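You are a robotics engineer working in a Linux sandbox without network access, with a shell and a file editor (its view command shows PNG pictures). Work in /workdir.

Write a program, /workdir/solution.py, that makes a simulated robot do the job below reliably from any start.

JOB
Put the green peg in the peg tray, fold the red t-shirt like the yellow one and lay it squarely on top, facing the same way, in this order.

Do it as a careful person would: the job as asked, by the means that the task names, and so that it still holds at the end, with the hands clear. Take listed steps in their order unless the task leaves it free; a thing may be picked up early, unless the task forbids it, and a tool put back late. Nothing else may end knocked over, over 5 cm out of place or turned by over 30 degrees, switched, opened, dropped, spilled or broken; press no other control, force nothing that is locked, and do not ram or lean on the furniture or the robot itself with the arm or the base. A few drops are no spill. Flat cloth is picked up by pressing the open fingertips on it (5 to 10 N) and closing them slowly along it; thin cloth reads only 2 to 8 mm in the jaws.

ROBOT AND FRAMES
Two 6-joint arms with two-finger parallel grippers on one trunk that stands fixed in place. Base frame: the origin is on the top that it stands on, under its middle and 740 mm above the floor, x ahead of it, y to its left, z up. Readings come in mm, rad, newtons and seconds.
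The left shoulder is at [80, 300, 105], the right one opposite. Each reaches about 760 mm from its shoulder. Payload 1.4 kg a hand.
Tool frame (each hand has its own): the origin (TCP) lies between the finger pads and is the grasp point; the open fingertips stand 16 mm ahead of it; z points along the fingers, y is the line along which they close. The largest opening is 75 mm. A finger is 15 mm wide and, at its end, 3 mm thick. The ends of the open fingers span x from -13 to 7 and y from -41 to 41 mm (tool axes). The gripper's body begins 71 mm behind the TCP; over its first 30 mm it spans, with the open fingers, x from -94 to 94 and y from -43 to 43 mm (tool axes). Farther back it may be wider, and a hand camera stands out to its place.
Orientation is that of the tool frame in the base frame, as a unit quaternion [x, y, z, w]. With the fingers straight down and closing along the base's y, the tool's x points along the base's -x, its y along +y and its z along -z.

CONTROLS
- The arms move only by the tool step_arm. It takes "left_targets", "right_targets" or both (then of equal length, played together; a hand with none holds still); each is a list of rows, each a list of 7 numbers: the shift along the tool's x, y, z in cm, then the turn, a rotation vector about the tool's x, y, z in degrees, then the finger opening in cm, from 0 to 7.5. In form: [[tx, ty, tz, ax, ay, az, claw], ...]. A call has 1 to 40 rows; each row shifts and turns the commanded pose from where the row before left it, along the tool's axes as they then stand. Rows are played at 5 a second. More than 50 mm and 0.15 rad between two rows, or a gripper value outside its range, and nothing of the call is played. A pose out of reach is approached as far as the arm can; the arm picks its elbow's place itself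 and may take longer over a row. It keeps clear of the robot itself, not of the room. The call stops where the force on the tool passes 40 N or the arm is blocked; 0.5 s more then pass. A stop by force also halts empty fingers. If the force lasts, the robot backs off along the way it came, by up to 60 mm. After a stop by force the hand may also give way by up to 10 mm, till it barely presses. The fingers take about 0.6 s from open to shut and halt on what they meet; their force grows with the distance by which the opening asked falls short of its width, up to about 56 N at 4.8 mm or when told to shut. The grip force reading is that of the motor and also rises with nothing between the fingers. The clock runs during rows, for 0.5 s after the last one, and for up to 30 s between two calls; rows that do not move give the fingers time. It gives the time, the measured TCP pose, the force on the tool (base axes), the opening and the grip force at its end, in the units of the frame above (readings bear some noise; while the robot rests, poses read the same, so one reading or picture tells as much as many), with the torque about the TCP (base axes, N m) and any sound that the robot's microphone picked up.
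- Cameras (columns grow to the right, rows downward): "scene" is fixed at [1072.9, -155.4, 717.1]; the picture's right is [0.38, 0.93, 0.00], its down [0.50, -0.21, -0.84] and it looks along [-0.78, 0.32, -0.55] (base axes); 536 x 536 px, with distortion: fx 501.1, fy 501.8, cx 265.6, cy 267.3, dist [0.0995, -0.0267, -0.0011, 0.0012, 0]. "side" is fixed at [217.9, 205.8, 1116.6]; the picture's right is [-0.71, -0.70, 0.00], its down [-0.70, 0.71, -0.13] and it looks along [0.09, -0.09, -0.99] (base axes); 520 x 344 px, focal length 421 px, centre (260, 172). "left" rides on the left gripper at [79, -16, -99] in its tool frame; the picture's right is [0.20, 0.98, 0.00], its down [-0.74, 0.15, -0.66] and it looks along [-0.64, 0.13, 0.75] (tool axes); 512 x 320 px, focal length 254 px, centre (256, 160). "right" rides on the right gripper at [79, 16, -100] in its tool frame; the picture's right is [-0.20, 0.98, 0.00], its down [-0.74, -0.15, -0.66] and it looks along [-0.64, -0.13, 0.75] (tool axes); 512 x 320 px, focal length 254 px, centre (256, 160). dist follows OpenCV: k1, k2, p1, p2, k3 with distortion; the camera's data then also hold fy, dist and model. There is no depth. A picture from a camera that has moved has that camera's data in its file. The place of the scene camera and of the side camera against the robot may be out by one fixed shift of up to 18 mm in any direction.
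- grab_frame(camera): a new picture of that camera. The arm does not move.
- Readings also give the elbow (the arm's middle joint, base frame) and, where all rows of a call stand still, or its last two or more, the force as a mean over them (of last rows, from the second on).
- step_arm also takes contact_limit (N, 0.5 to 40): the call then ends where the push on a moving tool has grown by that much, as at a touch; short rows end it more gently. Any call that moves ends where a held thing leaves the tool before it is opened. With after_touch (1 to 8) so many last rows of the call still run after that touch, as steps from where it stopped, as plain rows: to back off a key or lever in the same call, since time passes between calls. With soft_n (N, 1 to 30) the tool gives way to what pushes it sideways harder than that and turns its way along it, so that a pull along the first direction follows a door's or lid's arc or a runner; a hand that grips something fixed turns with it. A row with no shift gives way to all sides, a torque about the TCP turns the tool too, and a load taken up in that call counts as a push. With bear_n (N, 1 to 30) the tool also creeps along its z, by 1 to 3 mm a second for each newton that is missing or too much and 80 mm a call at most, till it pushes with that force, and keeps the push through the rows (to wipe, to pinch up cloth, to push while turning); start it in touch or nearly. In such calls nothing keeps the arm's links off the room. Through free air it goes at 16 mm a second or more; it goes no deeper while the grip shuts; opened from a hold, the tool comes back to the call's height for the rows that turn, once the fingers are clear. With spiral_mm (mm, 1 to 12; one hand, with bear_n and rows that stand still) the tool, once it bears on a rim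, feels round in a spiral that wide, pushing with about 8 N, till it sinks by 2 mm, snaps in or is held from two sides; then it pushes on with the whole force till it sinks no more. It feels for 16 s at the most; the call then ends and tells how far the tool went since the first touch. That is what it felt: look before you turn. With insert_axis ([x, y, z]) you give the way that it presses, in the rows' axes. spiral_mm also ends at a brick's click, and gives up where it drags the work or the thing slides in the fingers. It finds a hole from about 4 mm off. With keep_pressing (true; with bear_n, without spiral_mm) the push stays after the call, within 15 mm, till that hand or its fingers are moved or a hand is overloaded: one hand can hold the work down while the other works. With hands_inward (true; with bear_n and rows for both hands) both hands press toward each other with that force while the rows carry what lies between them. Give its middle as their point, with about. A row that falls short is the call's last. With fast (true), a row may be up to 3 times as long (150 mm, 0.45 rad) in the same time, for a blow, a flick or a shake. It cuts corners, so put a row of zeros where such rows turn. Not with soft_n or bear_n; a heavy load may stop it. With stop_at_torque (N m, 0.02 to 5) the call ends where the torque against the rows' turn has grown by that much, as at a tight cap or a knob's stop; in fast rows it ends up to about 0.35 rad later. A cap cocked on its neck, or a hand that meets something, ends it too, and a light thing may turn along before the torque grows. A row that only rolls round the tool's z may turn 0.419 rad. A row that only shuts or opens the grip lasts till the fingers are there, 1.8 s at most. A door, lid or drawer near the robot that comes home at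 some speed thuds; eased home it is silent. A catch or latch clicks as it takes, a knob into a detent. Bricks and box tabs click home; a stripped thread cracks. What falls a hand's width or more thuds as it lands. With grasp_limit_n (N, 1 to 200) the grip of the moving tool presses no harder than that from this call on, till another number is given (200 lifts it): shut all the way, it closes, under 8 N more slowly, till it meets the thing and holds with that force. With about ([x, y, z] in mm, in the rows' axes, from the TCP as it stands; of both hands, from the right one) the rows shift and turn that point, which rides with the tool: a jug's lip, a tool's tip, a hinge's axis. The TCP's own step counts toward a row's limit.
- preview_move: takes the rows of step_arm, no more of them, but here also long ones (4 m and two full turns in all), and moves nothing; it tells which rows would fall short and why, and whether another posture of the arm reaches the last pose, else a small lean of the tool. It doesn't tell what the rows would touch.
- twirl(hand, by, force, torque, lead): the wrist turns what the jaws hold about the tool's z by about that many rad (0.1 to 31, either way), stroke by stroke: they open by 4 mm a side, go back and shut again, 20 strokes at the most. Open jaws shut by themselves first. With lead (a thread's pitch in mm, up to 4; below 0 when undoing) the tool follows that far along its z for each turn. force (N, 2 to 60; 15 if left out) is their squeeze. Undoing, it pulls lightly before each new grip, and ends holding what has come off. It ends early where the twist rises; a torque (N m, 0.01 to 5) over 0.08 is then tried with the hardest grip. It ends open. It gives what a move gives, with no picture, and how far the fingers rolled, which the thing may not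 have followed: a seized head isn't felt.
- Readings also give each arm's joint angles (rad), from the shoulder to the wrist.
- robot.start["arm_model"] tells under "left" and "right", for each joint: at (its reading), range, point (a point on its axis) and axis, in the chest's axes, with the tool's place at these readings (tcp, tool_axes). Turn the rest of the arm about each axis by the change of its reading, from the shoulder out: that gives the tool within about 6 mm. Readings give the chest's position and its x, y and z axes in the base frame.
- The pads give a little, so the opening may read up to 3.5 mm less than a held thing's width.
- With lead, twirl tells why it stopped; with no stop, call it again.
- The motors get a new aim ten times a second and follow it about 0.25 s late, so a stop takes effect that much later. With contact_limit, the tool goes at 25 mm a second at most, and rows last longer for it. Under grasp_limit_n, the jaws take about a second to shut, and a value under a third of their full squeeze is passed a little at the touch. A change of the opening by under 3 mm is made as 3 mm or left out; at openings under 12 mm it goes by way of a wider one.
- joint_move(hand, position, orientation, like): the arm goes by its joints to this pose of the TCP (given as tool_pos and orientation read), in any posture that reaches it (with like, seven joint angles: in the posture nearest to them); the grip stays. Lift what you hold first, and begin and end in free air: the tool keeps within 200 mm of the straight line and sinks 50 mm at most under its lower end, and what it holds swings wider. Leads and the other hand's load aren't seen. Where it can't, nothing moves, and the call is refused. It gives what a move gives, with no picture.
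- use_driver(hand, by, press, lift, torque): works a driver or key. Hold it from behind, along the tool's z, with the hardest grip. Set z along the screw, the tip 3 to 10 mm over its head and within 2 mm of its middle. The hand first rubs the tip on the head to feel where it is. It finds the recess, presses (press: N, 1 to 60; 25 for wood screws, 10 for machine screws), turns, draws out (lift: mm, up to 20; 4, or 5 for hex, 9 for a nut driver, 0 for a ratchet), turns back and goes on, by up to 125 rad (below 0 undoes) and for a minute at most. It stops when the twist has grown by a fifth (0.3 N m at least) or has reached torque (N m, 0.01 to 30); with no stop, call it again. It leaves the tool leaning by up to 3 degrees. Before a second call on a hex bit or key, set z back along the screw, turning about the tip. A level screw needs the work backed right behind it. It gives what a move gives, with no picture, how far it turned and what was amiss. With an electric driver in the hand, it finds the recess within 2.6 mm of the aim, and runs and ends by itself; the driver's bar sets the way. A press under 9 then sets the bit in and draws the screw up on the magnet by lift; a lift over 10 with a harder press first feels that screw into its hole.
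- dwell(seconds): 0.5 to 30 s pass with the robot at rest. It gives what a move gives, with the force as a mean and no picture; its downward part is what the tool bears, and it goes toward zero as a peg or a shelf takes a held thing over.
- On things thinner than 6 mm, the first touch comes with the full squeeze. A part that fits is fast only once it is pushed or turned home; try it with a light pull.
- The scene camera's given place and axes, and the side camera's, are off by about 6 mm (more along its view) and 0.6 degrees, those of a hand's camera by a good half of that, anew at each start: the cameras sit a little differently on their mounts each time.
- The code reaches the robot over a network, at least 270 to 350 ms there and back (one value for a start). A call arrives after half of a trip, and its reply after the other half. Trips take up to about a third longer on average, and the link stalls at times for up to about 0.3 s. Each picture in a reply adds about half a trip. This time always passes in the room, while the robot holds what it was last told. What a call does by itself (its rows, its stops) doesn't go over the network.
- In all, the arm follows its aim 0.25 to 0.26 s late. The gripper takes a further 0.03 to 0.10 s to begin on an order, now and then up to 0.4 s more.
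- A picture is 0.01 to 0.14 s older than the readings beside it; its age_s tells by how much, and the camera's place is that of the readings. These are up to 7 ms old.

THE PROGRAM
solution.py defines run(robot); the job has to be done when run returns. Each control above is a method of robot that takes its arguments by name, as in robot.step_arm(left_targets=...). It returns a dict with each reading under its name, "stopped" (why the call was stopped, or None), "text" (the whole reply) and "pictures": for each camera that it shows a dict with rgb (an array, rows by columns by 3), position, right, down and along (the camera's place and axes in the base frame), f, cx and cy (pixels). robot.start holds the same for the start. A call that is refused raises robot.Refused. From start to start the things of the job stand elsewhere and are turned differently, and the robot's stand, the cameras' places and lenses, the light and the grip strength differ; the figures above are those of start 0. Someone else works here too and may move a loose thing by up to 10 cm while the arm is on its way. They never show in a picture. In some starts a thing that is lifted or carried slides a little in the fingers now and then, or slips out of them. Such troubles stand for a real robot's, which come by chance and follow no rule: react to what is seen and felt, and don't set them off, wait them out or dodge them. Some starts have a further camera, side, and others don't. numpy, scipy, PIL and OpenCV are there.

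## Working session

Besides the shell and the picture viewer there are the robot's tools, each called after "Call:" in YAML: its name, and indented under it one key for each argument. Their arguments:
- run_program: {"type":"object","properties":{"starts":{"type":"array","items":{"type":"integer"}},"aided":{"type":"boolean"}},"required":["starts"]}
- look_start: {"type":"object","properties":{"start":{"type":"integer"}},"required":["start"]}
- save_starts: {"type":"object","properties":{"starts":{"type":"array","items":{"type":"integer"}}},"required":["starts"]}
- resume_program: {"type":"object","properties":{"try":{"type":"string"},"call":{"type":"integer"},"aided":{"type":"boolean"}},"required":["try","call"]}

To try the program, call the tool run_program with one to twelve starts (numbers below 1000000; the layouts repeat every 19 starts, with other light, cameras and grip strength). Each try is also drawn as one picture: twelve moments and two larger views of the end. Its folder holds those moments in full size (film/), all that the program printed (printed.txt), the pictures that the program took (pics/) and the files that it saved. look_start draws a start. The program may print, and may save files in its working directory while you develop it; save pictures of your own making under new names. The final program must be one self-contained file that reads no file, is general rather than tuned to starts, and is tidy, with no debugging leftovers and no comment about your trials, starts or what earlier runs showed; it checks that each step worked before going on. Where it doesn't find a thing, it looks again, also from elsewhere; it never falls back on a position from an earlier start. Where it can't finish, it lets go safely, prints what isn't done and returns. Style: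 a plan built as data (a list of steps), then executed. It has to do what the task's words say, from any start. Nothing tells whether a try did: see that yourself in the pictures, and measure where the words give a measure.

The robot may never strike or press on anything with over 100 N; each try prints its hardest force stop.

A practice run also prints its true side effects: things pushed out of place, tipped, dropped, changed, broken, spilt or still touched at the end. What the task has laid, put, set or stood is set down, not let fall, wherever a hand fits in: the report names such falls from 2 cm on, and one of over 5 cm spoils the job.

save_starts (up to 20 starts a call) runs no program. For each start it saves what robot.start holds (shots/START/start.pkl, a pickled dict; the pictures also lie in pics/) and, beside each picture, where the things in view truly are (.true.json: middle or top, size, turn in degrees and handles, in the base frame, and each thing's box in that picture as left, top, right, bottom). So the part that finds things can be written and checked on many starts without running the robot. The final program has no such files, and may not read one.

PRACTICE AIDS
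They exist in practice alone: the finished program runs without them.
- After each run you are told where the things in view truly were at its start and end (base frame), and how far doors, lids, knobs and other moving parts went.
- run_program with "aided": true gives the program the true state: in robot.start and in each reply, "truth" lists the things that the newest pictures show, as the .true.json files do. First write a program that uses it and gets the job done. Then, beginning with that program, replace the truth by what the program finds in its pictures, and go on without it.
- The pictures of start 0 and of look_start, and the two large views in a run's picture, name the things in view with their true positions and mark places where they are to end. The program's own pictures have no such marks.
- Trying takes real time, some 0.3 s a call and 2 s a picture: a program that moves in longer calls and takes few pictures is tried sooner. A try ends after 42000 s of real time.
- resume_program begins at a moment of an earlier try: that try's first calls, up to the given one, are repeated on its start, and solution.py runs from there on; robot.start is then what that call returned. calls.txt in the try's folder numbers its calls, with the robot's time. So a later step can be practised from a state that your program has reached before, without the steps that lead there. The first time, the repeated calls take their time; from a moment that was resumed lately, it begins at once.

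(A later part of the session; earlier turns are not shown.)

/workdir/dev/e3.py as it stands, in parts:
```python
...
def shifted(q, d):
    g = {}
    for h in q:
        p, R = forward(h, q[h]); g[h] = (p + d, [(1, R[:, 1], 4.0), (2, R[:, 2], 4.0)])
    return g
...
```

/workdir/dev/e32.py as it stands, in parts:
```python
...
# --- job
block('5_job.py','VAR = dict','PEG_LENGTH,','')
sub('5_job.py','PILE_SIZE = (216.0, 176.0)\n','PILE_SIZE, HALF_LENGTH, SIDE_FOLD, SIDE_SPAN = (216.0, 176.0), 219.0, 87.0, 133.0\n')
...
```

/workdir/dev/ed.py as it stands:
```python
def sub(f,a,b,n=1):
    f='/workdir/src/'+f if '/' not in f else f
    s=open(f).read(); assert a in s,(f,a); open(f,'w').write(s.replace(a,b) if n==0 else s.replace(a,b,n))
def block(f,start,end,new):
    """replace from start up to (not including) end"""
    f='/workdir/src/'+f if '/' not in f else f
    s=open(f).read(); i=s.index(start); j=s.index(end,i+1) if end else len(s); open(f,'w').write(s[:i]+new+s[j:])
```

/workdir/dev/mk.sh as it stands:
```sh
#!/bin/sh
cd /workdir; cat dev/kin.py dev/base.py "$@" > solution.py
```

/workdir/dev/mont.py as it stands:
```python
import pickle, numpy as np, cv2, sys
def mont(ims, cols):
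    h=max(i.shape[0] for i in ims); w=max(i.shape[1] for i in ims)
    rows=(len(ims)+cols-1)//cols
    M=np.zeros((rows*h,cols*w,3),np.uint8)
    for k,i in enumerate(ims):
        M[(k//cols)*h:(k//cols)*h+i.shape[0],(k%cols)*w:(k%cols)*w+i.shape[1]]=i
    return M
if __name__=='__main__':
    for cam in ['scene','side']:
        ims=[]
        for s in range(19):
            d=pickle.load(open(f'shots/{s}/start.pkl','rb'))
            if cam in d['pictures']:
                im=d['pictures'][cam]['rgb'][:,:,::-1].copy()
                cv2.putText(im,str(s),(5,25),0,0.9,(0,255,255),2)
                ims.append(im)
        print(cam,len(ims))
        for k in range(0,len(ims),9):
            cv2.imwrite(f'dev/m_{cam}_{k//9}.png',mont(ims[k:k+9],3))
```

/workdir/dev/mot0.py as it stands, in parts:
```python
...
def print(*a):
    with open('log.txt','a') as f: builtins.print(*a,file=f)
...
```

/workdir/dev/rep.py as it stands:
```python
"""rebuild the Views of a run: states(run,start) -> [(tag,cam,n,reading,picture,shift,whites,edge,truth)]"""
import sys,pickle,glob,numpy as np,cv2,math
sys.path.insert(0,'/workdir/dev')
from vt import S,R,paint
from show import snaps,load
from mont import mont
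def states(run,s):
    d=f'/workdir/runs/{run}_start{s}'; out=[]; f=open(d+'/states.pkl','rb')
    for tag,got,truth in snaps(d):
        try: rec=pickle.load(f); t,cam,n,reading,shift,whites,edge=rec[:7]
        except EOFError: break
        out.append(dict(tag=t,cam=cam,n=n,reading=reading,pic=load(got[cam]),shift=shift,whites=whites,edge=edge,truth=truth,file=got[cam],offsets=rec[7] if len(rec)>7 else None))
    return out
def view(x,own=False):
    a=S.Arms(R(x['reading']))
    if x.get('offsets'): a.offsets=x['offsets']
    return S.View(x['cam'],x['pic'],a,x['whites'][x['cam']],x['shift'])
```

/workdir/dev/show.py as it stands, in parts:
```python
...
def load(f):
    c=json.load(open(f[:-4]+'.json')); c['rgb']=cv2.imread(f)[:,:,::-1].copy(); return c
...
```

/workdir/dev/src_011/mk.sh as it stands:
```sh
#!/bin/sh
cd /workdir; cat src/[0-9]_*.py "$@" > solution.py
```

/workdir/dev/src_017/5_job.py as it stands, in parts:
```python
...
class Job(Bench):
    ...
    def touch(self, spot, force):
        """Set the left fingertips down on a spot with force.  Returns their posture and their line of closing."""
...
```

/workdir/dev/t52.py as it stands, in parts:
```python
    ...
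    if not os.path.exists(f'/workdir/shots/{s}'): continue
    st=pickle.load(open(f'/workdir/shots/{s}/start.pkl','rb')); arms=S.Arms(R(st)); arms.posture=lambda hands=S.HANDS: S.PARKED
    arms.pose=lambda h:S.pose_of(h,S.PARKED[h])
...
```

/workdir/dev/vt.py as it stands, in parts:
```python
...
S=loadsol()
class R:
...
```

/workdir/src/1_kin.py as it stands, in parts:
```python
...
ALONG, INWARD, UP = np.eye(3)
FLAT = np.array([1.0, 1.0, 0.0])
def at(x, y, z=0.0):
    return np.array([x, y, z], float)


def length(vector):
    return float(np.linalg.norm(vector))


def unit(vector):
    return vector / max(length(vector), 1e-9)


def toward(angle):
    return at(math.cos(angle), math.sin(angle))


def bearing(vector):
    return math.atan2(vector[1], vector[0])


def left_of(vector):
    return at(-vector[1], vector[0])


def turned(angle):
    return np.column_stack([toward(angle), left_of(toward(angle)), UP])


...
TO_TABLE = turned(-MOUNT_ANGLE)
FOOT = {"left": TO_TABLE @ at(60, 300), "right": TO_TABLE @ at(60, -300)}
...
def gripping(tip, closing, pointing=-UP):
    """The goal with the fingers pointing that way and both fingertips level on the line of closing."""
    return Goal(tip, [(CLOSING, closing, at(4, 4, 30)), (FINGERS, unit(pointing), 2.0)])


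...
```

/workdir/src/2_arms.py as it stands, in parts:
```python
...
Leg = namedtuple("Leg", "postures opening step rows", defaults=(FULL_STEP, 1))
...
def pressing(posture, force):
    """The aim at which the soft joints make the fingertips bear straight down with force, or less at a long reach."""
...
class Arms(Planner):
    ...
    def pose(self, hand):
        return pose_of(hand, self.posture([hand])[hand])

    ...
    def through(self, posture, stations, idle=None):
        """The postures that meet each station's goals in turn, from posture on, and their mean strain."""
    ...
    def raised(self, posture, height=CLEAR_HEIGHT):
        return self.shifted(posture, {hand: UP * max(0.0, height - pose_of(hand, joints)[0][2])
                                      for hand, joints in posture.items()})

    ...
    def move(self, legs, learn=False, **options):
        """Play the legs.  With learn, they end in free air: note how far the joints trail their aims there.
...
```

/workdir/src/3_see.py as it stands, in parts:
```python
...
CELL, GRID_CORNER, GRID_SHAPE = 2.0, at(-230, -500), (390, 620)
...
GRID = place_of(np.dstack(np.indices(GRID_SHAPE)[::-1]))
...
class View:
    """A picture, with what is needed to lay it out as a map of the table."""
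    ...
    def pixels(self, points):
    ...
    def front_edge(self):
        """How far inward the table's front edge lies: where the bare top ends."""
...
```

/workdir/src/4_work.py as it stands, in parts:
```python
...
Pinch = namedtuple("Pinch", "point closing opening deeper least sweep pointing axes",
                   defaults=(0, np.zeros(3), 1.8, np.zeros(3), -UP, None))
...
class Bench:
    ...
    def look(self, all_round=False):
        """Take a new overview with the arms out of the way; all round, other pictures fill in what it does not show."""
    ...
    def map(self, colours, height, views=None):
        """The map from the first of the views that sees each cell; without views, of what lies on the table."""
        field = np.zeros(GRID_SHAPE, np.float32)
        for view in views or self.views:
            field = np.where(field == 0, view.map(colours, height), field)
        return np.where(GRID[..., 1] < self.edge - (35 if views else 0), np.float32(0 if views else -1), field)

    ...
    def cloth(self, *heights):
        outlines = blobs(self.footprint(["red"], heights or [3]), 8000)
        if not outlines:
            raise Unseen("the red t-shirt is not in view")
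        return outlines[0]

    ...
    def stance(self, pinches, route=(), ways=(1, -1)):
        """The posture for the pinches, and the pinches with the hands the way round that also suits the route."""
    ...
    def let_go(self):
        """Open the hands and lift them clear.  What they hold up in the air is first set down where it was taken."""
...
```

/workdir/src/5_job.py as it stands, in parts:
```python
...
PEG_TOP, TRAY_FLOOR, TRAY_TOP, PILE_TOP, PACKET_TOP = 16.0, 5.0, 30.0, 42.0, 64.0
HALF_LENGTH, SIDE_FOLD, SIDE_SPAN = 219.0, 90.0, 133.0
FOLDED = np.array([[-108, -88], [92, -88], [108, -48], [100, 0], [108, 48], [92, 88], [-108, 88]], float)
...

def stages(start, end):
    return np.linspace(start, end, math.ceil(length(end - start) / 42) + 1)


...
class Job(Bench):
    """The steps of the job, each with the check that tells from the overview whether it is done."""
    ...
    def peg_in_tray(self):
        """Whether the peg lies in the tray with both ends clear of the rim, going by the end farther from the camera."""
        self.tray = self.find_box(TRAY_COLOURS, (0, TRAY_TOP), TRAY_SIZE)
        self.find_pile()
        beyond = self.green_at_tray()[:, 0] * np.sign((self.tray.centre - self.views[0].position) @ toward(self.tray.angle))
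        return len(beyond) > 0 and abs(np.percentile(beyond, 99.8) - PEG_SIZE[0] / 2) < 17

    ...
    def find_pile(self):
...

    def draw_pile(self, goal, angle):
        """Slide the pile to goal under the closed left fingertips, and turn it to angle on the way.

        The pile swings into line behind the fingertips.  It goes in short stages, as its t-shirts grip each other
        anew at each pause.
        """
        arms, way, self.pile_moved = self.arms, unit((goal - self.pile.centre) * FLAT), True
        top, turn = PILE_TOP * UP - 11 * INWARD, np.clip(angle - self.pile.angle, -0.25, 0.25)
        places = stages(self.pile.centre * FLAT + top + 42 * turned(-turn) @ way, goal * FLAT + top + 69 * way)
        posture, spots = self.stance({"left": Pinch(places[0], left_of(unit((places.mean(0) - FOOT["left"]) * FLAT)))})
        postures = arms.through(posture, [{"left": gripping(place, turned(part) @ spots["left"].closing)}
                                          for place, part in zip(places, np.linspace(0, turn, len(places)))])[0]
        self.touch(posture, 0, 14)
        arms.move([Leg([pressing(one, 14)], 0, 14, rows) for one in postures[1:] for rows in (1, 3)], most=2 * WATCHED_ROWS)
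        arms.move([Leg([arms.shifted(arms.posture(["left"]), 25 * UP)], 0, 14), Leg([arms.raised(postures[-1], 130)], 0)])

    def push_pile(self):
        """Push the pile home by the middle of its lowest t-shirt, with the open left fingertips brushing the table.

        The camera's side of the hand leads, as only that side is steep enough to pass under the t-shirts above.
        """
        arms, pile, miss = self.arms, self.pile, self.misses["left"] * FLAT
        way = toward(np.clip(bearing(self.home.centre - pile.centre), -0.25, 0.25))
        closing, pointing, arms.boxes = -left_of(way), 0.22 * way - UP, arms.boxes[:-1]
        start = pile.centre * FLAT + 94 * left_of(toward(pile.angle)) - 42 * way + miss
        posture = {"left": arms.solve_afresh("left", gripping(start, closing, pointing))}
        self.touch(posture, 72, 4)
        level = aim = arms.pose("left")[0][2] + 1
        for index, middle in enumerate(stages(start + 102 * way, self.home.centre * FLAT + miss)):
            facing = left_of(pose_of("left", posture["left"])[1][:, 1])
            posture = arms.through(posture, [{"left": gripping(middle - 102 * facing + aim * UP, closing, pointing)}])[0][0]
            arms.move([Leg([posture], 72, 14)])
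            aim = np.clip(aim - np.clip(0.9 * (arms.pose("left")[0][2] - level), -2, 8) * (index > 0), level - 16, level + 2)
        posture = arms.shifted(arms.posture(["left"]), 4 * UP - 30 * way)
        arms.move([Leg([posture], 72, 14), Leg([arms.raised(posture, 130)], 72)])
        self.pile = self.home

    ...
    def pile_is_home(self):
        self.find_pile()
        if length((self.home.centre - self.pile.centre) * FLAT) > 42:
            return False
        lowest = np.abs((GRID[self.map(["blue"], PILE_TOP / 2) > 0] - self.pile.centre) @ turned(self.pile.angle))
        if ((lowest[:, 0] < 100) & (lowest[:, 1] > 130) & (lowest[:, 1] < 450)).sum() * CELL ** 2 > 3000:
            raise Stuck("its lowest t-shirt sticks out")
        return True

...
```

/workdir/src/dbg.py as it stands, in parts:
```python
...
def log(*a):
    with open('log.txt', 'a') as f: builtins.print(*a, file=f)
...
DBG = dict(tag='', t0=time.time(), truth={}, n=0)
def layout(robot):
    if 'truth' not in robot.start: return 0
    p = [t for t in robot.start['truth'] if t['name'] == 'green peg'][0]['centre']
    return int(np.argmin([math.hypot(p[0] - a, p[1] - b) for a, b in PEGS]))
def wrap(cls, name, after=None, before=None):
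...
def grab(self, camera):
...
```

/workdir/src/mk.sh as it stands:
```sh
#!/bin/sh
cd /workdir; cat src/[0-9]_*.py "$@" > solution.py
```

```bash
cd /workdir; python3 - <<'EOF'
import sys; sys.path.insert(0,'dev')
from ed import *
sub('5_job.py','''def stages(start, end):
    return np.linspace(start, end, math.ceil(length(end - start) / 42) + 1)''','''def stages(start, end, step):
    return np.linspace(start, end, math.ceil(length(end - start) / step) + 1)''')
sub('5_job.py',"stages(start + 102 * way, self.home.centre * FLAT + miss)","stages(start + 102 * way, self.home.centre * FLAT + miss, 42)")
block('5_job.py','    def draw_pile(','    def push_pile(','''    def lag(self, centre, views=None):
        """The step from the pile's top at centre to its lowest t-shirt, going by how much of that shows beside it."""
        local = (GRID[self.map(["blue"], PILE_TOP / 2, views) > 0] - centre) @ turned(self.pile.angle)
        sides = np.sign(local[(np.abs(local[:, :2]) < (70, 200)).all(1), 1])
        return left_of(toward(self.pile.angle)) * sides.sum() * CELL ** 2 / 140

    def draw_pile(self, goal, angle):
        """Slide the pile to goal under the closed left fingertips, and turn it to angle on the way.

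        The pile swings into line behind the fingertips.  It goes in short stages, as its t-shirts grip each other
        anew at each pause, and no farther once the lowest one is seen to stay behind.
        """
        arms, way, self.pile_moved = self.arms, unit((goal - self.pile.centre) * FLAT), True
        lag, turn = self.lag(self.pile.centre), np.clip(angle - self.pile.angle, -0.25, 0.25)
        top = PILE_TOP * UP - 11 * INWARD + lag * (length(lag) > 15)
        places = stages(self.pile.centre * FLAT + top + 42 * turned(-turn) @ way, goal * FLAT + top + 69 * way, 33)
        posture, spots = self.stance({"left": Pinch(places[0], left_of(unit((places.mean(0) - FOOT["left"]) * FLAT)))})
        postures = arms.through(posture, [{"left": gripping(place, turned(part) @ spots["left"].closing)}
                                          for place, part in zip(places, np.linspace(0, turn, len(places)))])[0]
        self.touch(posture, 0, PILE_PRESS)
        for posture in postures[1:]:
            ahead, eased = pressing(posture, PILE_PRESS), pressing(arms.shifted(posture, -14 * way), PILE_PRESS)
            arms.move([Leg([ahead], 0, 14), Leg([ahead], 0, rows=2), Leg([eased], 0, 14)])
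            views = [self.grab(camera) for camera in self.fixed]
            if length(self.lag(arms.pose("left")[0] - top - 42 * way, views) - lag) > 20:
                break
        posture = arms.shifted(arms.posture(["left"]), 25 * UP)
        arms.move([Leg([posture], 0, 14), Leg([arms.raised(posture, 130)], 0)])

''')
sub('5_job.py','''        lowest = np.abs((GRID[self.map(["blue"], PILE_TOP / 2) > 0] - self.pile.centre) @ turned(self.pile.angle))
        if ((lowest[:, 0] < 100) & (lowest[:, 1] > 130) & (lowest[:, 1] < 450)).sum() * CELL ** 2 > 3000:
''','''        if length(self.lag(self.pile.centre)) > 40:
''')
sub('5_job.py',"HALF_LENGTH, SIDE_FOLD, SIDE_SPAN = 219.0, 90.0, 133.0","HALF_LENGTH, SIDE_FOLD, SIDE_SPAN, PILE_PRESS = 219.0, 90.0, 133.0, 14.0")
EOF
cat > dev/r50.py <<'EOF'
def run(robot):
    global PILE_PRESS
    n = layout(robot); job = Job(robot); arms = job.arms
    log('VARIANT', n)
    K = ('folded yellow t-shirt', 'folded blue t-shirt')
    DBG['truth'].update({t['name']: t for t in robot.start['truth'] if 'centre' in t})
    def slabs(): return [TO_TABLE @ DBG['truth'][k]['centre'] for k in K]
    def note(s, r, centre, views=None):
        y, b = slabs()
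        each = [inner(s, centre, [v])[:2].round() for v in views or ()]
        log('TRIAL lag', r[:2].round(), each, 'true', (b - y)[:2].round(), 'yellow', y[:2].round(), 'guess', centre[:2].round(), 'yaw', [DBG['truth'][k]['yaw'] + 45 for k in K], 'F', round(arms.reading['left_wrist_force'][2]))
    inner = Job.lag
    wrap(Job, 'lag', note)
    job.look(); job.peg_in_tray()
    o = job.cloth(2, 20); lane = o[o[:, 1] < job.edge + 160 + 150]
    goal = at(max(410, (lane[:, 0].max() if len(lane) else 0) + 125), job.edge + 160)
    log('TRIAL goal', goal, 'pile', job.pile.centre)
    t0 = time.time()
    for force in ((14, 14) if n % 2 else (3, 14, 14)):
        PILE_PRESS = force
        if length((job.pile.centre - goal) * FLAT) < 30: break
        log('TRIAL draw', force)
        try: job.draw_pile(goal, math.radians(88))
        except Setback as e: log('TRIAL SETBACK', e); job.let_go()
        job.look(); job.find_pile(); job.lag(job.pile.centre)
    job.push_pile(); job.look(); job.find_pile(); log('TRIAL pushed; home', job.home.centre); job.lag(job.pile.centre)
EOF
cat > dev/t54.py <<'EOF'
import sys,pickle,json; sys.path.insert(0,'/workdir/dev')
from rep import *
rows=[]
for d in sorted(glob.glob('/workdir/shots/*'))[:200]:
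    st=pickle.load(open(d+'/start.pkl','rb')); job=S.Job(R(st))
    job.arms.posture=lambda hands=S.HANDS,p=job.arms.posture(): {h:p[h] for h in hands}
    out=[]
    for cam in job.fixed:
        job.views=[S.View(cam,st['pictures'][cam],job.arms)]; job.edge=job.views[0].front_edge()
        try: job.find_pile()
        except S.Setback: continue
        out.append((cam,round(job.lag(job.pile.centre)[0])))
    print(d.split('/')[-1],out,end=' | ')
EOF
src/mk.sh src/dbg.py dev/r50.py; timeout 500 python3 dev/t54.py
```

```text
0 [('side', -5), ('scene', -2)] | 1 [('side', 0), ('scene', 0)] | 10 [('scene', 0)] | 100 [('scene', 0)] | 103 [] | 1039 [('scene', 0)] | 1040 [('side', 0)] | 1041 [('scene', 0)] | 1042 [('side', -5), ('scene', 0)] | 1043 [('side', 0), ('scene', -18)] | 1044 [('scene', 0)] | 1045 [('side', -4), ('scene', 0)] | 1046 [('scene', 0)] | 1047 [('side', 0), ('scene', 0)] | 1048 [('side', 0), ('scene', 0)] | 1049 [('side', -2), ('scene', -1)] | 1050 [('side', 0), ('scene', 0)] | 1051 [('side', -2), ('scene', -1)] | 1052 [('side', 0), ('scene', -26)] | 1053 [('side', -1), ('scene', 0)] | 1054 [('side', -1), ('scene', 0)] | 1055 [('side', 0), ('scene', 0)] | 1056 [('side', -3), ('scene', -11)] | 1057 [('scene', 0)] | 1058 [('side', -1), ('scene', 1)] | 11 [('scene', -10)] | 119 [('side', -1), ('scene', -14)] | 12 [('side', -2), ('scene', 0)] | 123457 [('side', 0)] | 125 [('side', -1), ('scene', -5)] | 127 [('scene', 0)] | 13 [('side', 0), ('scene', 0)] | 136 [('side', 0), ('scene', 0)] | 138 [('side', 0), ('scene', 0)] | 14 [('side', -2), ('scene', 0)] | 15 [('scene', 0)] | 16 [('side', -4), ('scene', 0)] | 17 [('side', -11), ('scene', -3)] | 174 [('side', 0), ('scene', -5)] | 176 [('side', -12), ('scene', 0)] | 18 [('side', -3), ('scene', 0)] | 19 [('side',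 0), ('scene', 2)] | 195 [('side', 0), ('scene', 0)] | 2 [('side', 0)] | 20 [('side', -9), ('scene', 0)] | 21 [('side', -1)] | 214 [('side', -9), ('scene', 0)] | 22 [('side', -4), ('scene', 2)] | 23 [('side', -1), ('scene', 0)] | 233 [('side', -13), ('scene', 0)] | 234569 [('side', -4), ('scene', 0)] | 24 [('side', 0), ('scene', -23)] | 25 [('side', 0), ('scene', -9)] | 26 [('scene', -12)] | 27 [('side', -2), ('scene', -3)] | 28 [('side', -2), ('scene', -11)] | 29 [('side', -5), ('scene', 0)] | 3 [('side', 0), ('scene', -1)] | 30 [('side', -2), ('scene', 0)] | 31 [('side', -6), ('scene', 0)] | 32 [('side', -13), ('scene', 0)] | 33 [('side', 0)] | 34 [('scene', 0)] | 345671 [('side', -3), ('scene', 0)] | 35 [('side', -12), ('scene', 0)] | 36 [('side', -5)] | 37 [('side', 0), ('scene', 0)] | 38 [('side', 0), ('scene', 0)] | 4 [('side', -1), ('scene', 0)] | 400 [('side', -11), ('scene', 0)] | 401 [('side', 0), ('scene', -2)] | 402 [('side', -2), ('scene', -3)] | 403 [('scene', 0)] | 404 [('side', 0), ('scene', 0)] | 405 [('side', -1), ('scene', -2)] | 406 [('side', -4)] | 407 [('side', -2), ('scene', 0)] | 408 [('side', -1), ('scene', -3)] | 409 [('side', -3), ('scene', 1)] | 410 [('side', -3), ('scene', -6)] | 411 [('side', -3), ('scene', 0)] | 44449 [('side', -2), ('scene', -26)] | 456783 [('side', 0), ('scene', 0)] | 497 [('side', 0), ('scene', 1)] | 499 [('side', -1)] | 5 [('side', 0), ('scene', 0)] | 500001 [('side', 0), ('scene', 0)] | 502 [('side', -2)] | 505 [('side', -5), ('scene', -1)] | 507 [('side', -2), ('scene', 0)] | 508 [('side', -3)] | 509 [('side', -1), ('scene', 0)] | 510 [('side', -11), ('scene', 0)] | 511 [('side', -1)] | 512 [('side', -4), ('scene', 0)] | 513 [('side', 0), ('scene', 0)] | 521 [('side', 0)] | 551 [('side', -1), ('scene', 3)] | 552 [('side',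 -11), ('scene', 0)] | 553 [('side', 0), ('scene', 0)] | 554 [('side', 0), ('scene', -1)] | 555 [('side', 0), ('scene', 0)] | 55559 [('side', 0), ('scene', 0)] | 556 [('side', 0), ('scene', 0)] | 557 [('side', -6), ('scene', 0)] | 558 [('side', -2)] | 559 [('side', -1), ('scene', 0)] | 560 [('side', 0), ('scene', -11)] | 561 [('side', -2), ('scene', 0)] | 562 [('side', -2), ('scene', 0)] | 563 [('side', 0), ('scene', -1)] | 564 [('scene', 0)] | 565 [('side', -4), ('scene', -4)] | 566 [('side', 0), ('scene', -2)] | 567 [('side', 0), ('scene', 1)] | 567895 [('side', 0), ('scene', 0)] | 568 [('side', -7)] | 569 [('side', -3), ('scene', -4)] | 570 [('side', 0), ('scene', 0)] | 571 [('side', -5), ('scene', 0)] | 572 [('side', -3), ('scene', -1)] | 573 [('scene', 0)] | 574 [] | 575 [('scene', 0)] | 576 [('side', 0), ('scene', -9)] | 577 [('side', 0), ('scene', 0)] | 578 [('side', -2), ('scene', 0)] | 579 [('side', -4), ('scene', 0)] | 580 [('side', -3), ('scene', 0)] | 581 [('side', -2), ('scene', 0)] | 582 [('side', 0), ('scene', -3)] | 583 [('side', -14), ('scene', 0)] | 584 [('side', -2), ('scene', 0)] | 585 [('side', -2)] | 586 [('side', -7), ('scene', 1)] | 6 [('side', 0), ('scene', 0)] | 612345 [('side', -1), ('scene', 0)] | 66667 [('side', -1), ('scene', 0)] | 678907 [('side', -1), ('scene', 0)] | 7 [('side', -2), ('scene', -10)] | 734567 [('side', 0)] | 77773 [('scene', -1)] | 789019 [('side', 0), ('scene', -11)] | 8 [('side', 0)] | 856789 [('side', 0), ('scene', 0)] | 88883 [('side', -9), ('scene', 0)] | 890121 [('side', -2), ('scene', -2)] | 9 [('side', 0), ('scene', 0)] | 901233 [('side', -2), ('scene', -13)] | 978901 [('side', -1), ('scene', 0)] | 99991 [('scene', 0)] | 
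```

```bash
cd /workdir; cat > dev/t55.py <<'EOF'
import sys,pickle,json; sys.path.insert(0,'/workdir/dev')
from rep import *
tiles=[]
for s,cam in [(1052,'scene'),(24,'scene'),(44449,'scene'),(1043,'scene'),(119,'scene'),(583,'side'),(32,'side'),(233,'side'),(35,'side'),(17,'side')]:
    st=pickle.load(open(f'/workdir/shots/{s}/start.pkl','rb')); job=S.Job(R(st))
    v=S.View(cam,st['pictures'][cam],job.arms); job.views=[v]; job.edge=v.front_edge(); job.find_pile()
    c=job.pile.centre
    Y,X=np.meshgrid(np.arange(c[1]+170,c[1]-170,-1.),np.arange(c[0]-220,c[0]+160,1.),indexing='ij')
    im=cv2.remap(st['pictures'][cam]['rgb'][:,:,::-1].copy(),v.pixels(np.dstack([X,Y,X*0+21])),None,cv2.INTER_CUBIC)
    m=im.copy()
    for p in S.GRID[job.map(['blue'],21)>0]:
        cv2.circle(m,(int(p[0]-c[0]+220),int(c[1]+170-p[1])),0,(255,255,0),-1)
    cv2.circle(m,(220,170),4,(0,0,0),-1)
    cv2.putText(m,f'{s} {cam} {job.lag(c)[0]:.0f}',(5,25),0,0.8,(0,0,0),2); tiles.append(m)
cv2.imwrite('/workdir/dev/o0.png',np.vstack([np.hstack(tiles[:5]),np.hstack(tiles[5:])]))
EOF
python3 dev/t55.py
```

```text
(no output)
```

View /workdir/dev/o0.png

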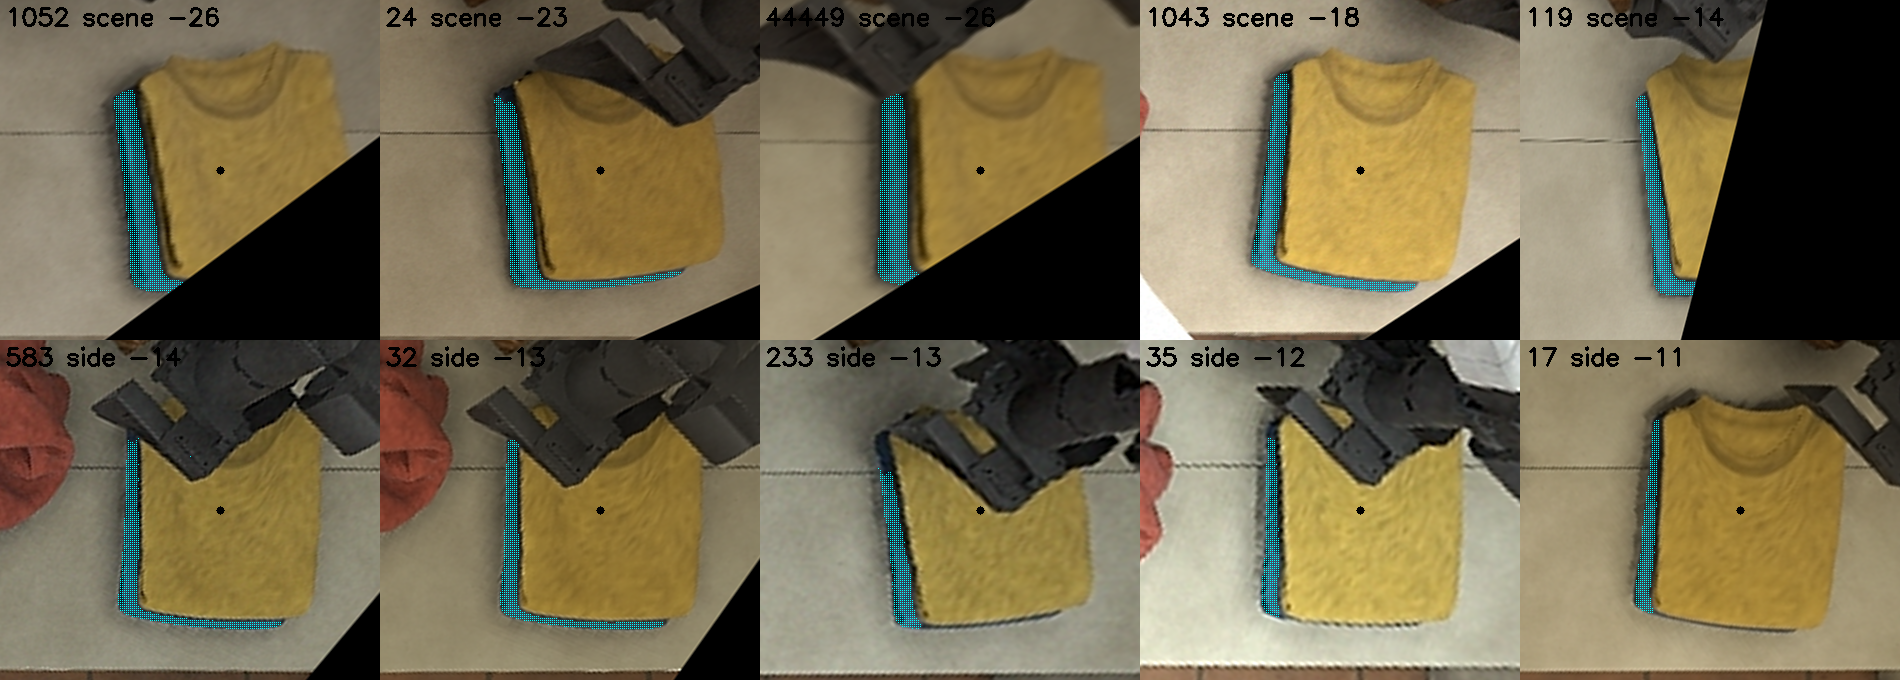

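```bash
cd /workdir; python3 - <<'EOF'
import sys; sys.path.insert(0,'dev')
from ed import *
block('5_job.py','    def lag(','    def draw_pile(','''    def lag(self, centre, way, views):
        """How far the lowest t-shirt stays behind the one on it, which lies at centre and goes that way."""
        lags = [0.0]
        for view in views:
            local = (GRID[view.map(["blue"], PILE_TOP / 2) > 0] - centre) @ turned(bearing(-way))
            shown = (np.abs(local[:, :2] - (110, 0)) < (110, 70)).all(1).sum() * CELL ** 2 / 140
            ray = centre - 88 * way - view.position
            lags.append((shown + PILE_TOP / 2 * (ray @ way) / ray[2]) * (shown > 3))
        return max(lags)

''')
sub('5_job.py','''        lag, turn = self.lag(self.pile.centre), np.clip(angle - self.pile.angle, -0.25, 0.25)
        top = PILE_TOP * UP - 11 * INWARD + lag * (length(lag) > 15)
''','''        lag, turn = self.lag(self.pile.centre, way, self.views), np.clip(angle - self.pile.angle, -0.25, 0.25)
        top = PILE_TOP * UP - 11 * INWARD - lag * way * (lag > 15)
''')
sub('5_job.py','''            views = [self.grab(camera) for camera in self.fixed]
            if length(self.lag(arms.pose("left")[0] - top - 42 * way, views) - lag) > 20:
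''','''            centre = arms.pose("left")[0] - top * FLAT - 42 * way
            if self.lag(centre, way, [self.grab(camera) for camera in self.fixed]) > lag + 20:
''')
sub('5_job.py','''        if length(self.lag(self.pile.centre)) > 40:
''','''        if max(self.lag(self.pile.centre, way, self.views) for way in (ALONG, -ALONG)) > 40:
''')
sub('/workdir/dev/t54.py',"round(job.lag(job.pile.centre)[0])","*[round(job.lag(job.pile.centre,w*S.ALONG,job.views)) for w in (1,-1)]")
sub('/workdir/dev/t54.py',"    print(d.split('/')[-1],out,end=' | ')","    if out and max(max(o[1:]) for o in out)>8: print(d.split('/')[-1],out,end=' | ')")
block('/workdir/dev/r50.py','    def note(','    inner =','''    def note(s, r, centre, way, views):
        y, b = slabs()
        each = [round(inner(s, centre, way, [v])) for v in views]
        log('TRIAL lag', round(r), each, 'true', round((y - b) @ way), 'yellow', y[:2].round(), 'guess', centre[:2].round(), 'yaw', [DBG['truth'][k]['yaw'] + 45 for k in K], 'F', round(arms.reading['left_wrist_force'][2]))
''')
sub('/workdir/dev/r50.py',"job.lag(job.pile.centre)","job.lag(job.pile.centre, -ALONG, job.views)",0)
EOF
src/mk.sh src/dbg.py dev/r50.py; timeout 500 python3 dev/t54.py; python3 - <<'EOF'
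import json,glob,numpy as np
for s in range(19):
    T={}
    for f in glob.glob(f'/workdir/shots/{s}/pics/*.true.json'):
        j=json.load(open(f)); j=j if isinstance(j,list) else j.get('things',j)
        for t in j:
            if 'centre' in t: T[t['name']]=t
    R=np.array([[1,1],[-1,1]])*0.7071
    print(s,[ (R@np.array(T[k]['centre'][:2])*[1,1]).round() if k in T else None for k in ('red t-shirt','folded yellow t-shirt')])
EOF
```

```text
0 [array([ 299., -151.]), array([ 635., -222.])]
1 [array([ 325., -147.]), array([ 592., -218.])]
2 [array([ 358., -163.]), array([ 717., -221.])]
3 [array([330., -86.]), array([ 764., -169.])]
4 [array([ 285., -170.]), array([ 692., -177.])]
5 [array([ 213., -112.]), array([ 601., -164.])]
6 [array([ 444., -113.]), array([ 765., -165.])]
7 [array([ 387., -187.]), array([ 758., -219.])]
8 [array([ 388., -185.]), array([ 792., -158.])]
9 [array([ 393., -106.]), array([ 737., -219.])]
10 [array([ 338., -153.]), array([ 576., -219.])]
11 [array([394., -98.]), array([ 781., -161.])]
12 [array([ 335., -147.]), array([ 649., -211.])]
13 [array([372., -95.]), array([ 621., -170.])]
14 [array([ 383., -168.]), array([ 703., -206.])]
15 [array([ 244., -176.]), array([ 571., -216.])]
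16 [array([ 306., -194.]), array([ 600., -218.])]
17 [array([ 133., -157.]), array([ 457., -217.])]
18 [array([ 369., -195.]), array([ 583., -216.])]
```

Call:
run_program:
  starts: [2,3,4,5,8,11,576,7]
  aided: true

```text
start 2: the program ran to its end; ended at 75 s after 37 calls; force stops 0; side effects: none; picture: runs/054_start2/film.png
truly, at the start (base frame, mm): green peg middle [263.0, -172.0, 8.0], turned -179.0 degrees; peg tray top [401.0, 439.0, 5.0], turned 61.0 degrees; red t-shirt middle [369.0, 138.0, 26.0], its own corners (two of the hem, then the upper outer ends) [[369.0, 157.0, 1.0], [328.0, 104.0, 1.0], [302.0, 70.0, 5.0], [414.0, 226.0, 1.0]], the middle of its top edge [262.0, 95.0, 1.0], 24% lying open; peg tray middle [401.0, 439.0, 15.0], turned 61.0 degrees; blue peg middle [384.0, 454.0, 13.0], turned 64.0 degrees; folded yellow t-shirt middle [663.0, 351.0, 31.0], turned 50.0 degrees; folded blue t-shirt middle [658.0, 347.0, 10.0], turned 47.0 degrees
truly, at the end (base frame, mm): green peg middle [263.0, -172.0, 8.0], turned -179.0 degrees; peg tray top [401.0, 439.0, 5.0], turned 61.0 degrees; red t-shirt middle [369.0, 139.0, 24.0], its own corners (two of the hem, then the upper outer ends) [[369.0, 157.0, 1.0], [328.0, 104.0, 1.0], [303.0, 70.0, 6.0], [414.0, 226.0, 1.0]], the middle of its top edge [263.0, 95.0, 2.0], 24% lying open; blue peg middle [384.0, 454.0, 13.0], turned 64.0 degrees; peg tray middle [401.0, 439.0, 15.0], turned 61.0 degrees

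start 3: the program ran to its end; ended at 92 s after 48 calls; force stops 0; side effects: none; picture: runs/054_start3/film.png
truly, at the start (base frame, mm): green peg middle [315.0, -24.0, 8.0], turned 12.0 degrees; peg tray top [390.0, 568.0, 5.0], turned 9.0 degrees; red t-shirt middle [294.0, 173.0, 26.0], its own corners (two of the hem, then the upper outer ends) [[281.0, 187.0, 1.0], [284.0, 121.0, 1.0], [287.0, 78.0, 5.0], [270.0, 269.0, 1.0]], the middle of its top edge [241.0, 71.0, 1.0], 24% lying open; peg tray middle [390.0, 568.0, 15.0], turned 9.0 degrees; folded yellow t-shirt middle [660.0, 421.0, 31.0], turned 41.0 degrees; folded blue t-shirt middle [661.0, 420.0, 10.0], turned 39.0 degrees; blue peg middle [391.0, 590.0, 13.0], turned 12.0 degrees
truly, at the end (base frame, mm): green peg middle [315.0, -24.0, 8.0], turned 12.0 degrees; peg tray top [390.0, 568.0, 5.0], turned 9.0 degrees; red t-shirt middle [304.0, 183.0, 23.0], its own corners (two of the hem, then the upper outer ends) [[288.0, 192.0, 1.0], [297.0, 129.0, 1.0], [302.0, 87.0, 6.0], [271.0, 273.0, 1.0]], the middle of its top edge [255.0, 73.0, 2.0], 25% lying open; blue peg middle [391.0, 590.0, 13.0], turned 12.0 degrees; peg tray middle [390.0, 568.0, 15.0], turned 9.0 degrees

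start 4: the program ran to its end; ended at 86 s after 45 calls; force stops 0; side effects: none; picture: runs/054_start4/film.png
truly, at the start (base frame, mm): green peg middle [235.0, -58.0, 8.0], turned 9.0 degrees; peg tray top [349.0, 503.0, 5.0], turned 50.0 degrees; red t-shirt middle [322.0, 81.0, 26.0], its own corners (two of the hem, then the upper outer ends) [[316.0, 99.0, 1.0], [296.0, 35.0, 1.0], [283.0, -5.0, 5.0], [333.0, 179.0, 1.0]], the middle of its top edge [237.0, 4.0, 1.0], 24% lying open; peg tray middle [349.0, 503.0, 15.0], turned 50.0 degrees; folded yellow t-shirt middle [615.0, 364.0, 31.0], turned 46.0 degrees; folded blue t-shirt middle [614.0, 361.0, 10.0], turned 43.0 degrees; blue peg middle [336.0, 521.0, 13.0], turned 53.0 degrees
truly, at the end (base frame, mm): green peg middle [235.0, -58.0, 8.0], turned 9.0 degrees; peg tray top [349.0, 503.0, 5.0], turned 50.0 degrees; red t-shirt middle [322.0, 83.0, 22.0], its own corners (two of the hem, then the upper outer ends) [[316.0, 99.0, 1.0], [296.0, 35.0, 1.0], [284.0, -5.0, 6.0], [333.0, 181.0, 1.0]], the middle of its top edge [237.0, 4.0, 2.0], 25% lying open; blue peg middle [336.0, 521.0, 13.0], turned 53.0 degrees; peg tray middle [349.0, 503.0, 15.0], turned 50.0 degrees

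start 5: the program ran to its end; ended at 83 s after 41 calls; force stops 0; side effects: none; picture: runs/054_start5/film.png
truly, at the start (base frame, mm): green peg middle [181.0, -95.0, 8.0], turned 174.0 degrees; peg tray top [321.0, 423.0, 5.0], turned 76.0 degrees; red t-shirt middle [230.0, 71.0, 26.0], its own corners (two of the hem, then the upper outer ends) [[219.0, 87.0, 1.0], [213.0, 20.0, 1.0], [210.0, -22.0, 5.0], [219.0, 169.0, 1.0]], the middle of its top edge [163.0, -23.0, 1.0], 24% lying open; folded yellow t-shirt middle [541.0, 309.0, 31.0], turned 52.0 degrees; folded blue t-shirt middle [536.0, 304.0, 10.0], turned 50.0 degrees; peg tray middle [321.0, 423.0, 15.0], turned 76.0 degrees; blue peg middle [301.0, 433.0, 13.0], turned 79.0 degrees
truly, at the end (base frame, mm): green peg middle [181.0, -95.0, 8.0], turned 174.0 degrees; peg tray top [321.0, 423.0, 5.0], turned 76.0 degrees; red t-shirt middle [231.0, 71.0, 23.0], its own corners (two of the hem, then the upper outer ends) [[219.0, 87.0, 1.0], [213.0, 20.0, 1.0], [210.0, -22.0, 5.0], [219.0, 169.0, 1.0]], the middle of its top edge [163.0, -26.0, 1.0], 25% lying open; blue peg middle [301.0, 433.0, 13.0], turned 79.0 degrees; peg tray middle [321.0, 423.0, 15.0], turned 76.0 degrees

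start 8: the program ran to its end; ended at 88 s after 44 calls; force stops 0; side effects: none; picture: runs/054_start8/film.png
truly, at the start (base frame, mm): green peg middle [117.0, 15.0, 8.0], turned 165.0 degrees; peg tray top [410.0, 508.0, 5.0], turned 29.0 degrees; red t-shirt middle [405.0, 144.0, 26.0], its own corners (two of the hem, then the upper outer ends) [[401.0, 162.0, 1.0], [372.0, 102.0, 1.0], [355.0, 63.0, 5.0], [429.0, 240.0, 1.0]], the middle of its top edge [310.0, 79.0, 1.0], 24% lying open; peg tray middle [410.0, 508.0, 15.0], turned 29.0 degrees; blue peg middle [404.0, 530.0, 13.0], turned 32.0 degrees; folded yellow t-shirt middle [672.0, 448.0, 31.0], turned 46.0 degrees; folded blue t-shirt middle [671.0, 445.0, 10.0], turned 43.0 degrees
truly, at the end (base frame, mm): green peg middle [117.0, 15.0, 8.0], turned 165.0 degrees; peg tray top [410.0, 508.0, 5.0], turned 29.0 degrees; red t-shirt middle [413.0, 153.0, 22.0], its own corners (two of the hem, then the upper outer ends) [[401.0, 162.0, 1.0], [373.0, 105.0, 1.0], [354.0, 68.0, 7.0], [454.0, 257.0, 1.0]], the middle of its top edge [315.0, 104.0, 2.0], 26% lying open; blue peg middle [404.0, 530.0, 13.0], turned 32.0 degrees; peg tray middle [410.0, 508.0, 15.0], turned 29.0 degrees

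start 11: the program crashed; ended at 16 s after 7 calls; force stops 0; side effects: none; picture: runs/054_start11/film.png
truly, at the start (base frame, mm): green peg middle [171.0, 18.0, 8.0], turned -142.0 degrees; peg tray top [388.0, 495.0, 5.0], turned 28.0 degrees; red t-shirt middle [348.0, 209.0, 26.0], its own corners (two of the hem, then the upper outer ends) [[343.0, 227.0, 1.0], [314.0, 167.0, 1.0], [296.0, 129.0, 5.0], [373.0, 304.0, 1.0]], the middle of its top edge [252.0, 145.0, 1.0], 24% lying open; peg tray middle [388.0, 495.0, 15.0], turned 28.0 degrees; blue peg middle [382.0, 516.0, 13.0], turned 31.0 degrees; folded yellow t-shirt middle [666.0, 438.0, 31.0], turned 51.0 degrees; folded blue t-shirt middle [661.0, 433.0, 10.0], turned 49.0 degrees
truly, at the end (base frame, mm): green peg middle [171.0, 18.0, 8.0], turned -142.0 degrees; peg tray top [388.0, 495.0, 5.0], turned 28.0 degrees; red t-shirt middle [348.0, 209.0, 26.0], its own corners (two of the hem, then the upper outer ends) [[343.0, 227.0, 1.0], [314.0, 167.0, 1.0], [296.0, 129.0, 5.0], [373.0, 304.0, 1.0]], the middle of its top edge [252.0, 145.0, 1.0], 24% lying open; blue peg middle [382.0, 516.0, 13.0], turned 31.0 degrees; peg tray middle [388.0, 495.0, 15.0], turned 28.0 degrees
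Traceback (most recent call last):
  File "solution.py", line 1472, in run
    job.look(); job.peg_in_tray()
                ~~~~~~~~~~~~~~~^^
  File "solution.py", line 970, in peg_in_tray
    self.find_pile()
    ~~~~~~~~~~~~~~^^
  File "solution.py", line 1388, in outer
    r = inner(self, *a, **k); return r
  File "solution.py", line 1046, in find_pile
    raise Unseen("the pile is not in view")
<run_path>.Unseen: the pile is not in view

start 576: the program ran to its end; ended at 69 s after 33 calls; force stops 0; side effects: none; picture: runs/054_start576/film.png
truly, at the start (base frame, mm): green peg middle [191.0, -144.0, 8.0], turned 41.0 degrees; peg tray top [422.0, 605.0, 5.0], turned 17.0 degrees; red t-shirt middle [394.0, 234.0, 26.0], its own corners (two of the hem, then the upper outer ends) [[389.0, 253.0, 1.0], [361.0, 192.0, 1.0], [344.0, 153.0, 5.0], [416.0, 331.0, 1.0]], the middle of its top edge [300.0, 168.0, 1.0], 24% lying open; folded yellow t-shirt middle [658.0, 424.0, 31.0], turned 53.0 degrees; folded blue t-shirt middle [652.0, 419.0, 10.0], turned 50.0 degrees; peg tray middle [422.0, 605.0, 15.0], turned 17.0 degrees; blue peg middle [420.0, 627.0, 13.0], turned 20.0 degrees
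truly, at the end (base frame, mm): green peg middle [191.0, -144.0, 8.0], turned 41.0 degrees; peg tray top [422.0, 605.0, 5.0], turned 17.0 degrees; red t-shirt middle [394.0, 235.0, 22.0], its own corners (two of the hem, then the upper outer ends) [[389.0, 253.0, 1.0], [361.0, 192.0, 1.0], [344.0, 153.0, 5.0], [416.0, 331.0, 1.0]], the middle of its top edge [299.0, 166.0, 1.0], 24% lying open; blue peg middle [420.0, 627.0, 13.0], turned 20.0 degrees; peg tray middle [422.0, 605.0, 15.0], turned 17.0 degrees

start 7: the program ran to its end; ended at 78 s after 40 calls; force stops 0; side effects: none; picture: runs/054_start7/film.png
truly, at the start (base frame, mm): green peg middle [225.0, 153.0, 8.0], turned -87.0 degrees; peg tray top [386.0, 538.0, 5.0], turned 30.0 degrees; red t-shirt middle [406.0, 141.0, 26.0], its own corners (two of the hem, then the upper outer ends) [[400.0, 159.0, 1.0], [377.0, 96.0, 1.0], [363.0, 56.0, 5.0], [420.0, 239.0, 1.0]], the middle of its top edge [317.0, 67.0, 1.0], 24% lying open; peg tray middle [386.0, 538.0, 15.0], turned 30.0 degrees; blue peg middle [379.0, 560.0, 13.0], turned 33.0 degrees; folded yellow t-shirt middle [691.0, 381.0, 31.0], turned 52.0 degrees; folded blue t-shirt middle [685.0, 376.0, 10.0], turned 50.0 degrees
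truly, at the end (base frame, mm): green peg middle [225.0, 153.0, 8.0], turned -87.0 degrees; peg tray top [386.0, 538.0, 5.0], turned 30.0 degrees; red t-shirt middle [407.0, 142.0, 23.0], its own corners (two of the hem, then the upper outer ends) [[400.0, 159.0, 1.0], [377.0, 96.0, 1.0], [364.0, 57.0, 6.0], [420.0, 239.0, 1.0]], the middle of its top edge [317.0, 66.0, 2.0], 24% lying open; blue peg middle [379.0, 560.0, 13.0], turned 33.0 degrees; peg tray middle [386.0, 538.0, 15.0], turned 30.0 degrees
```

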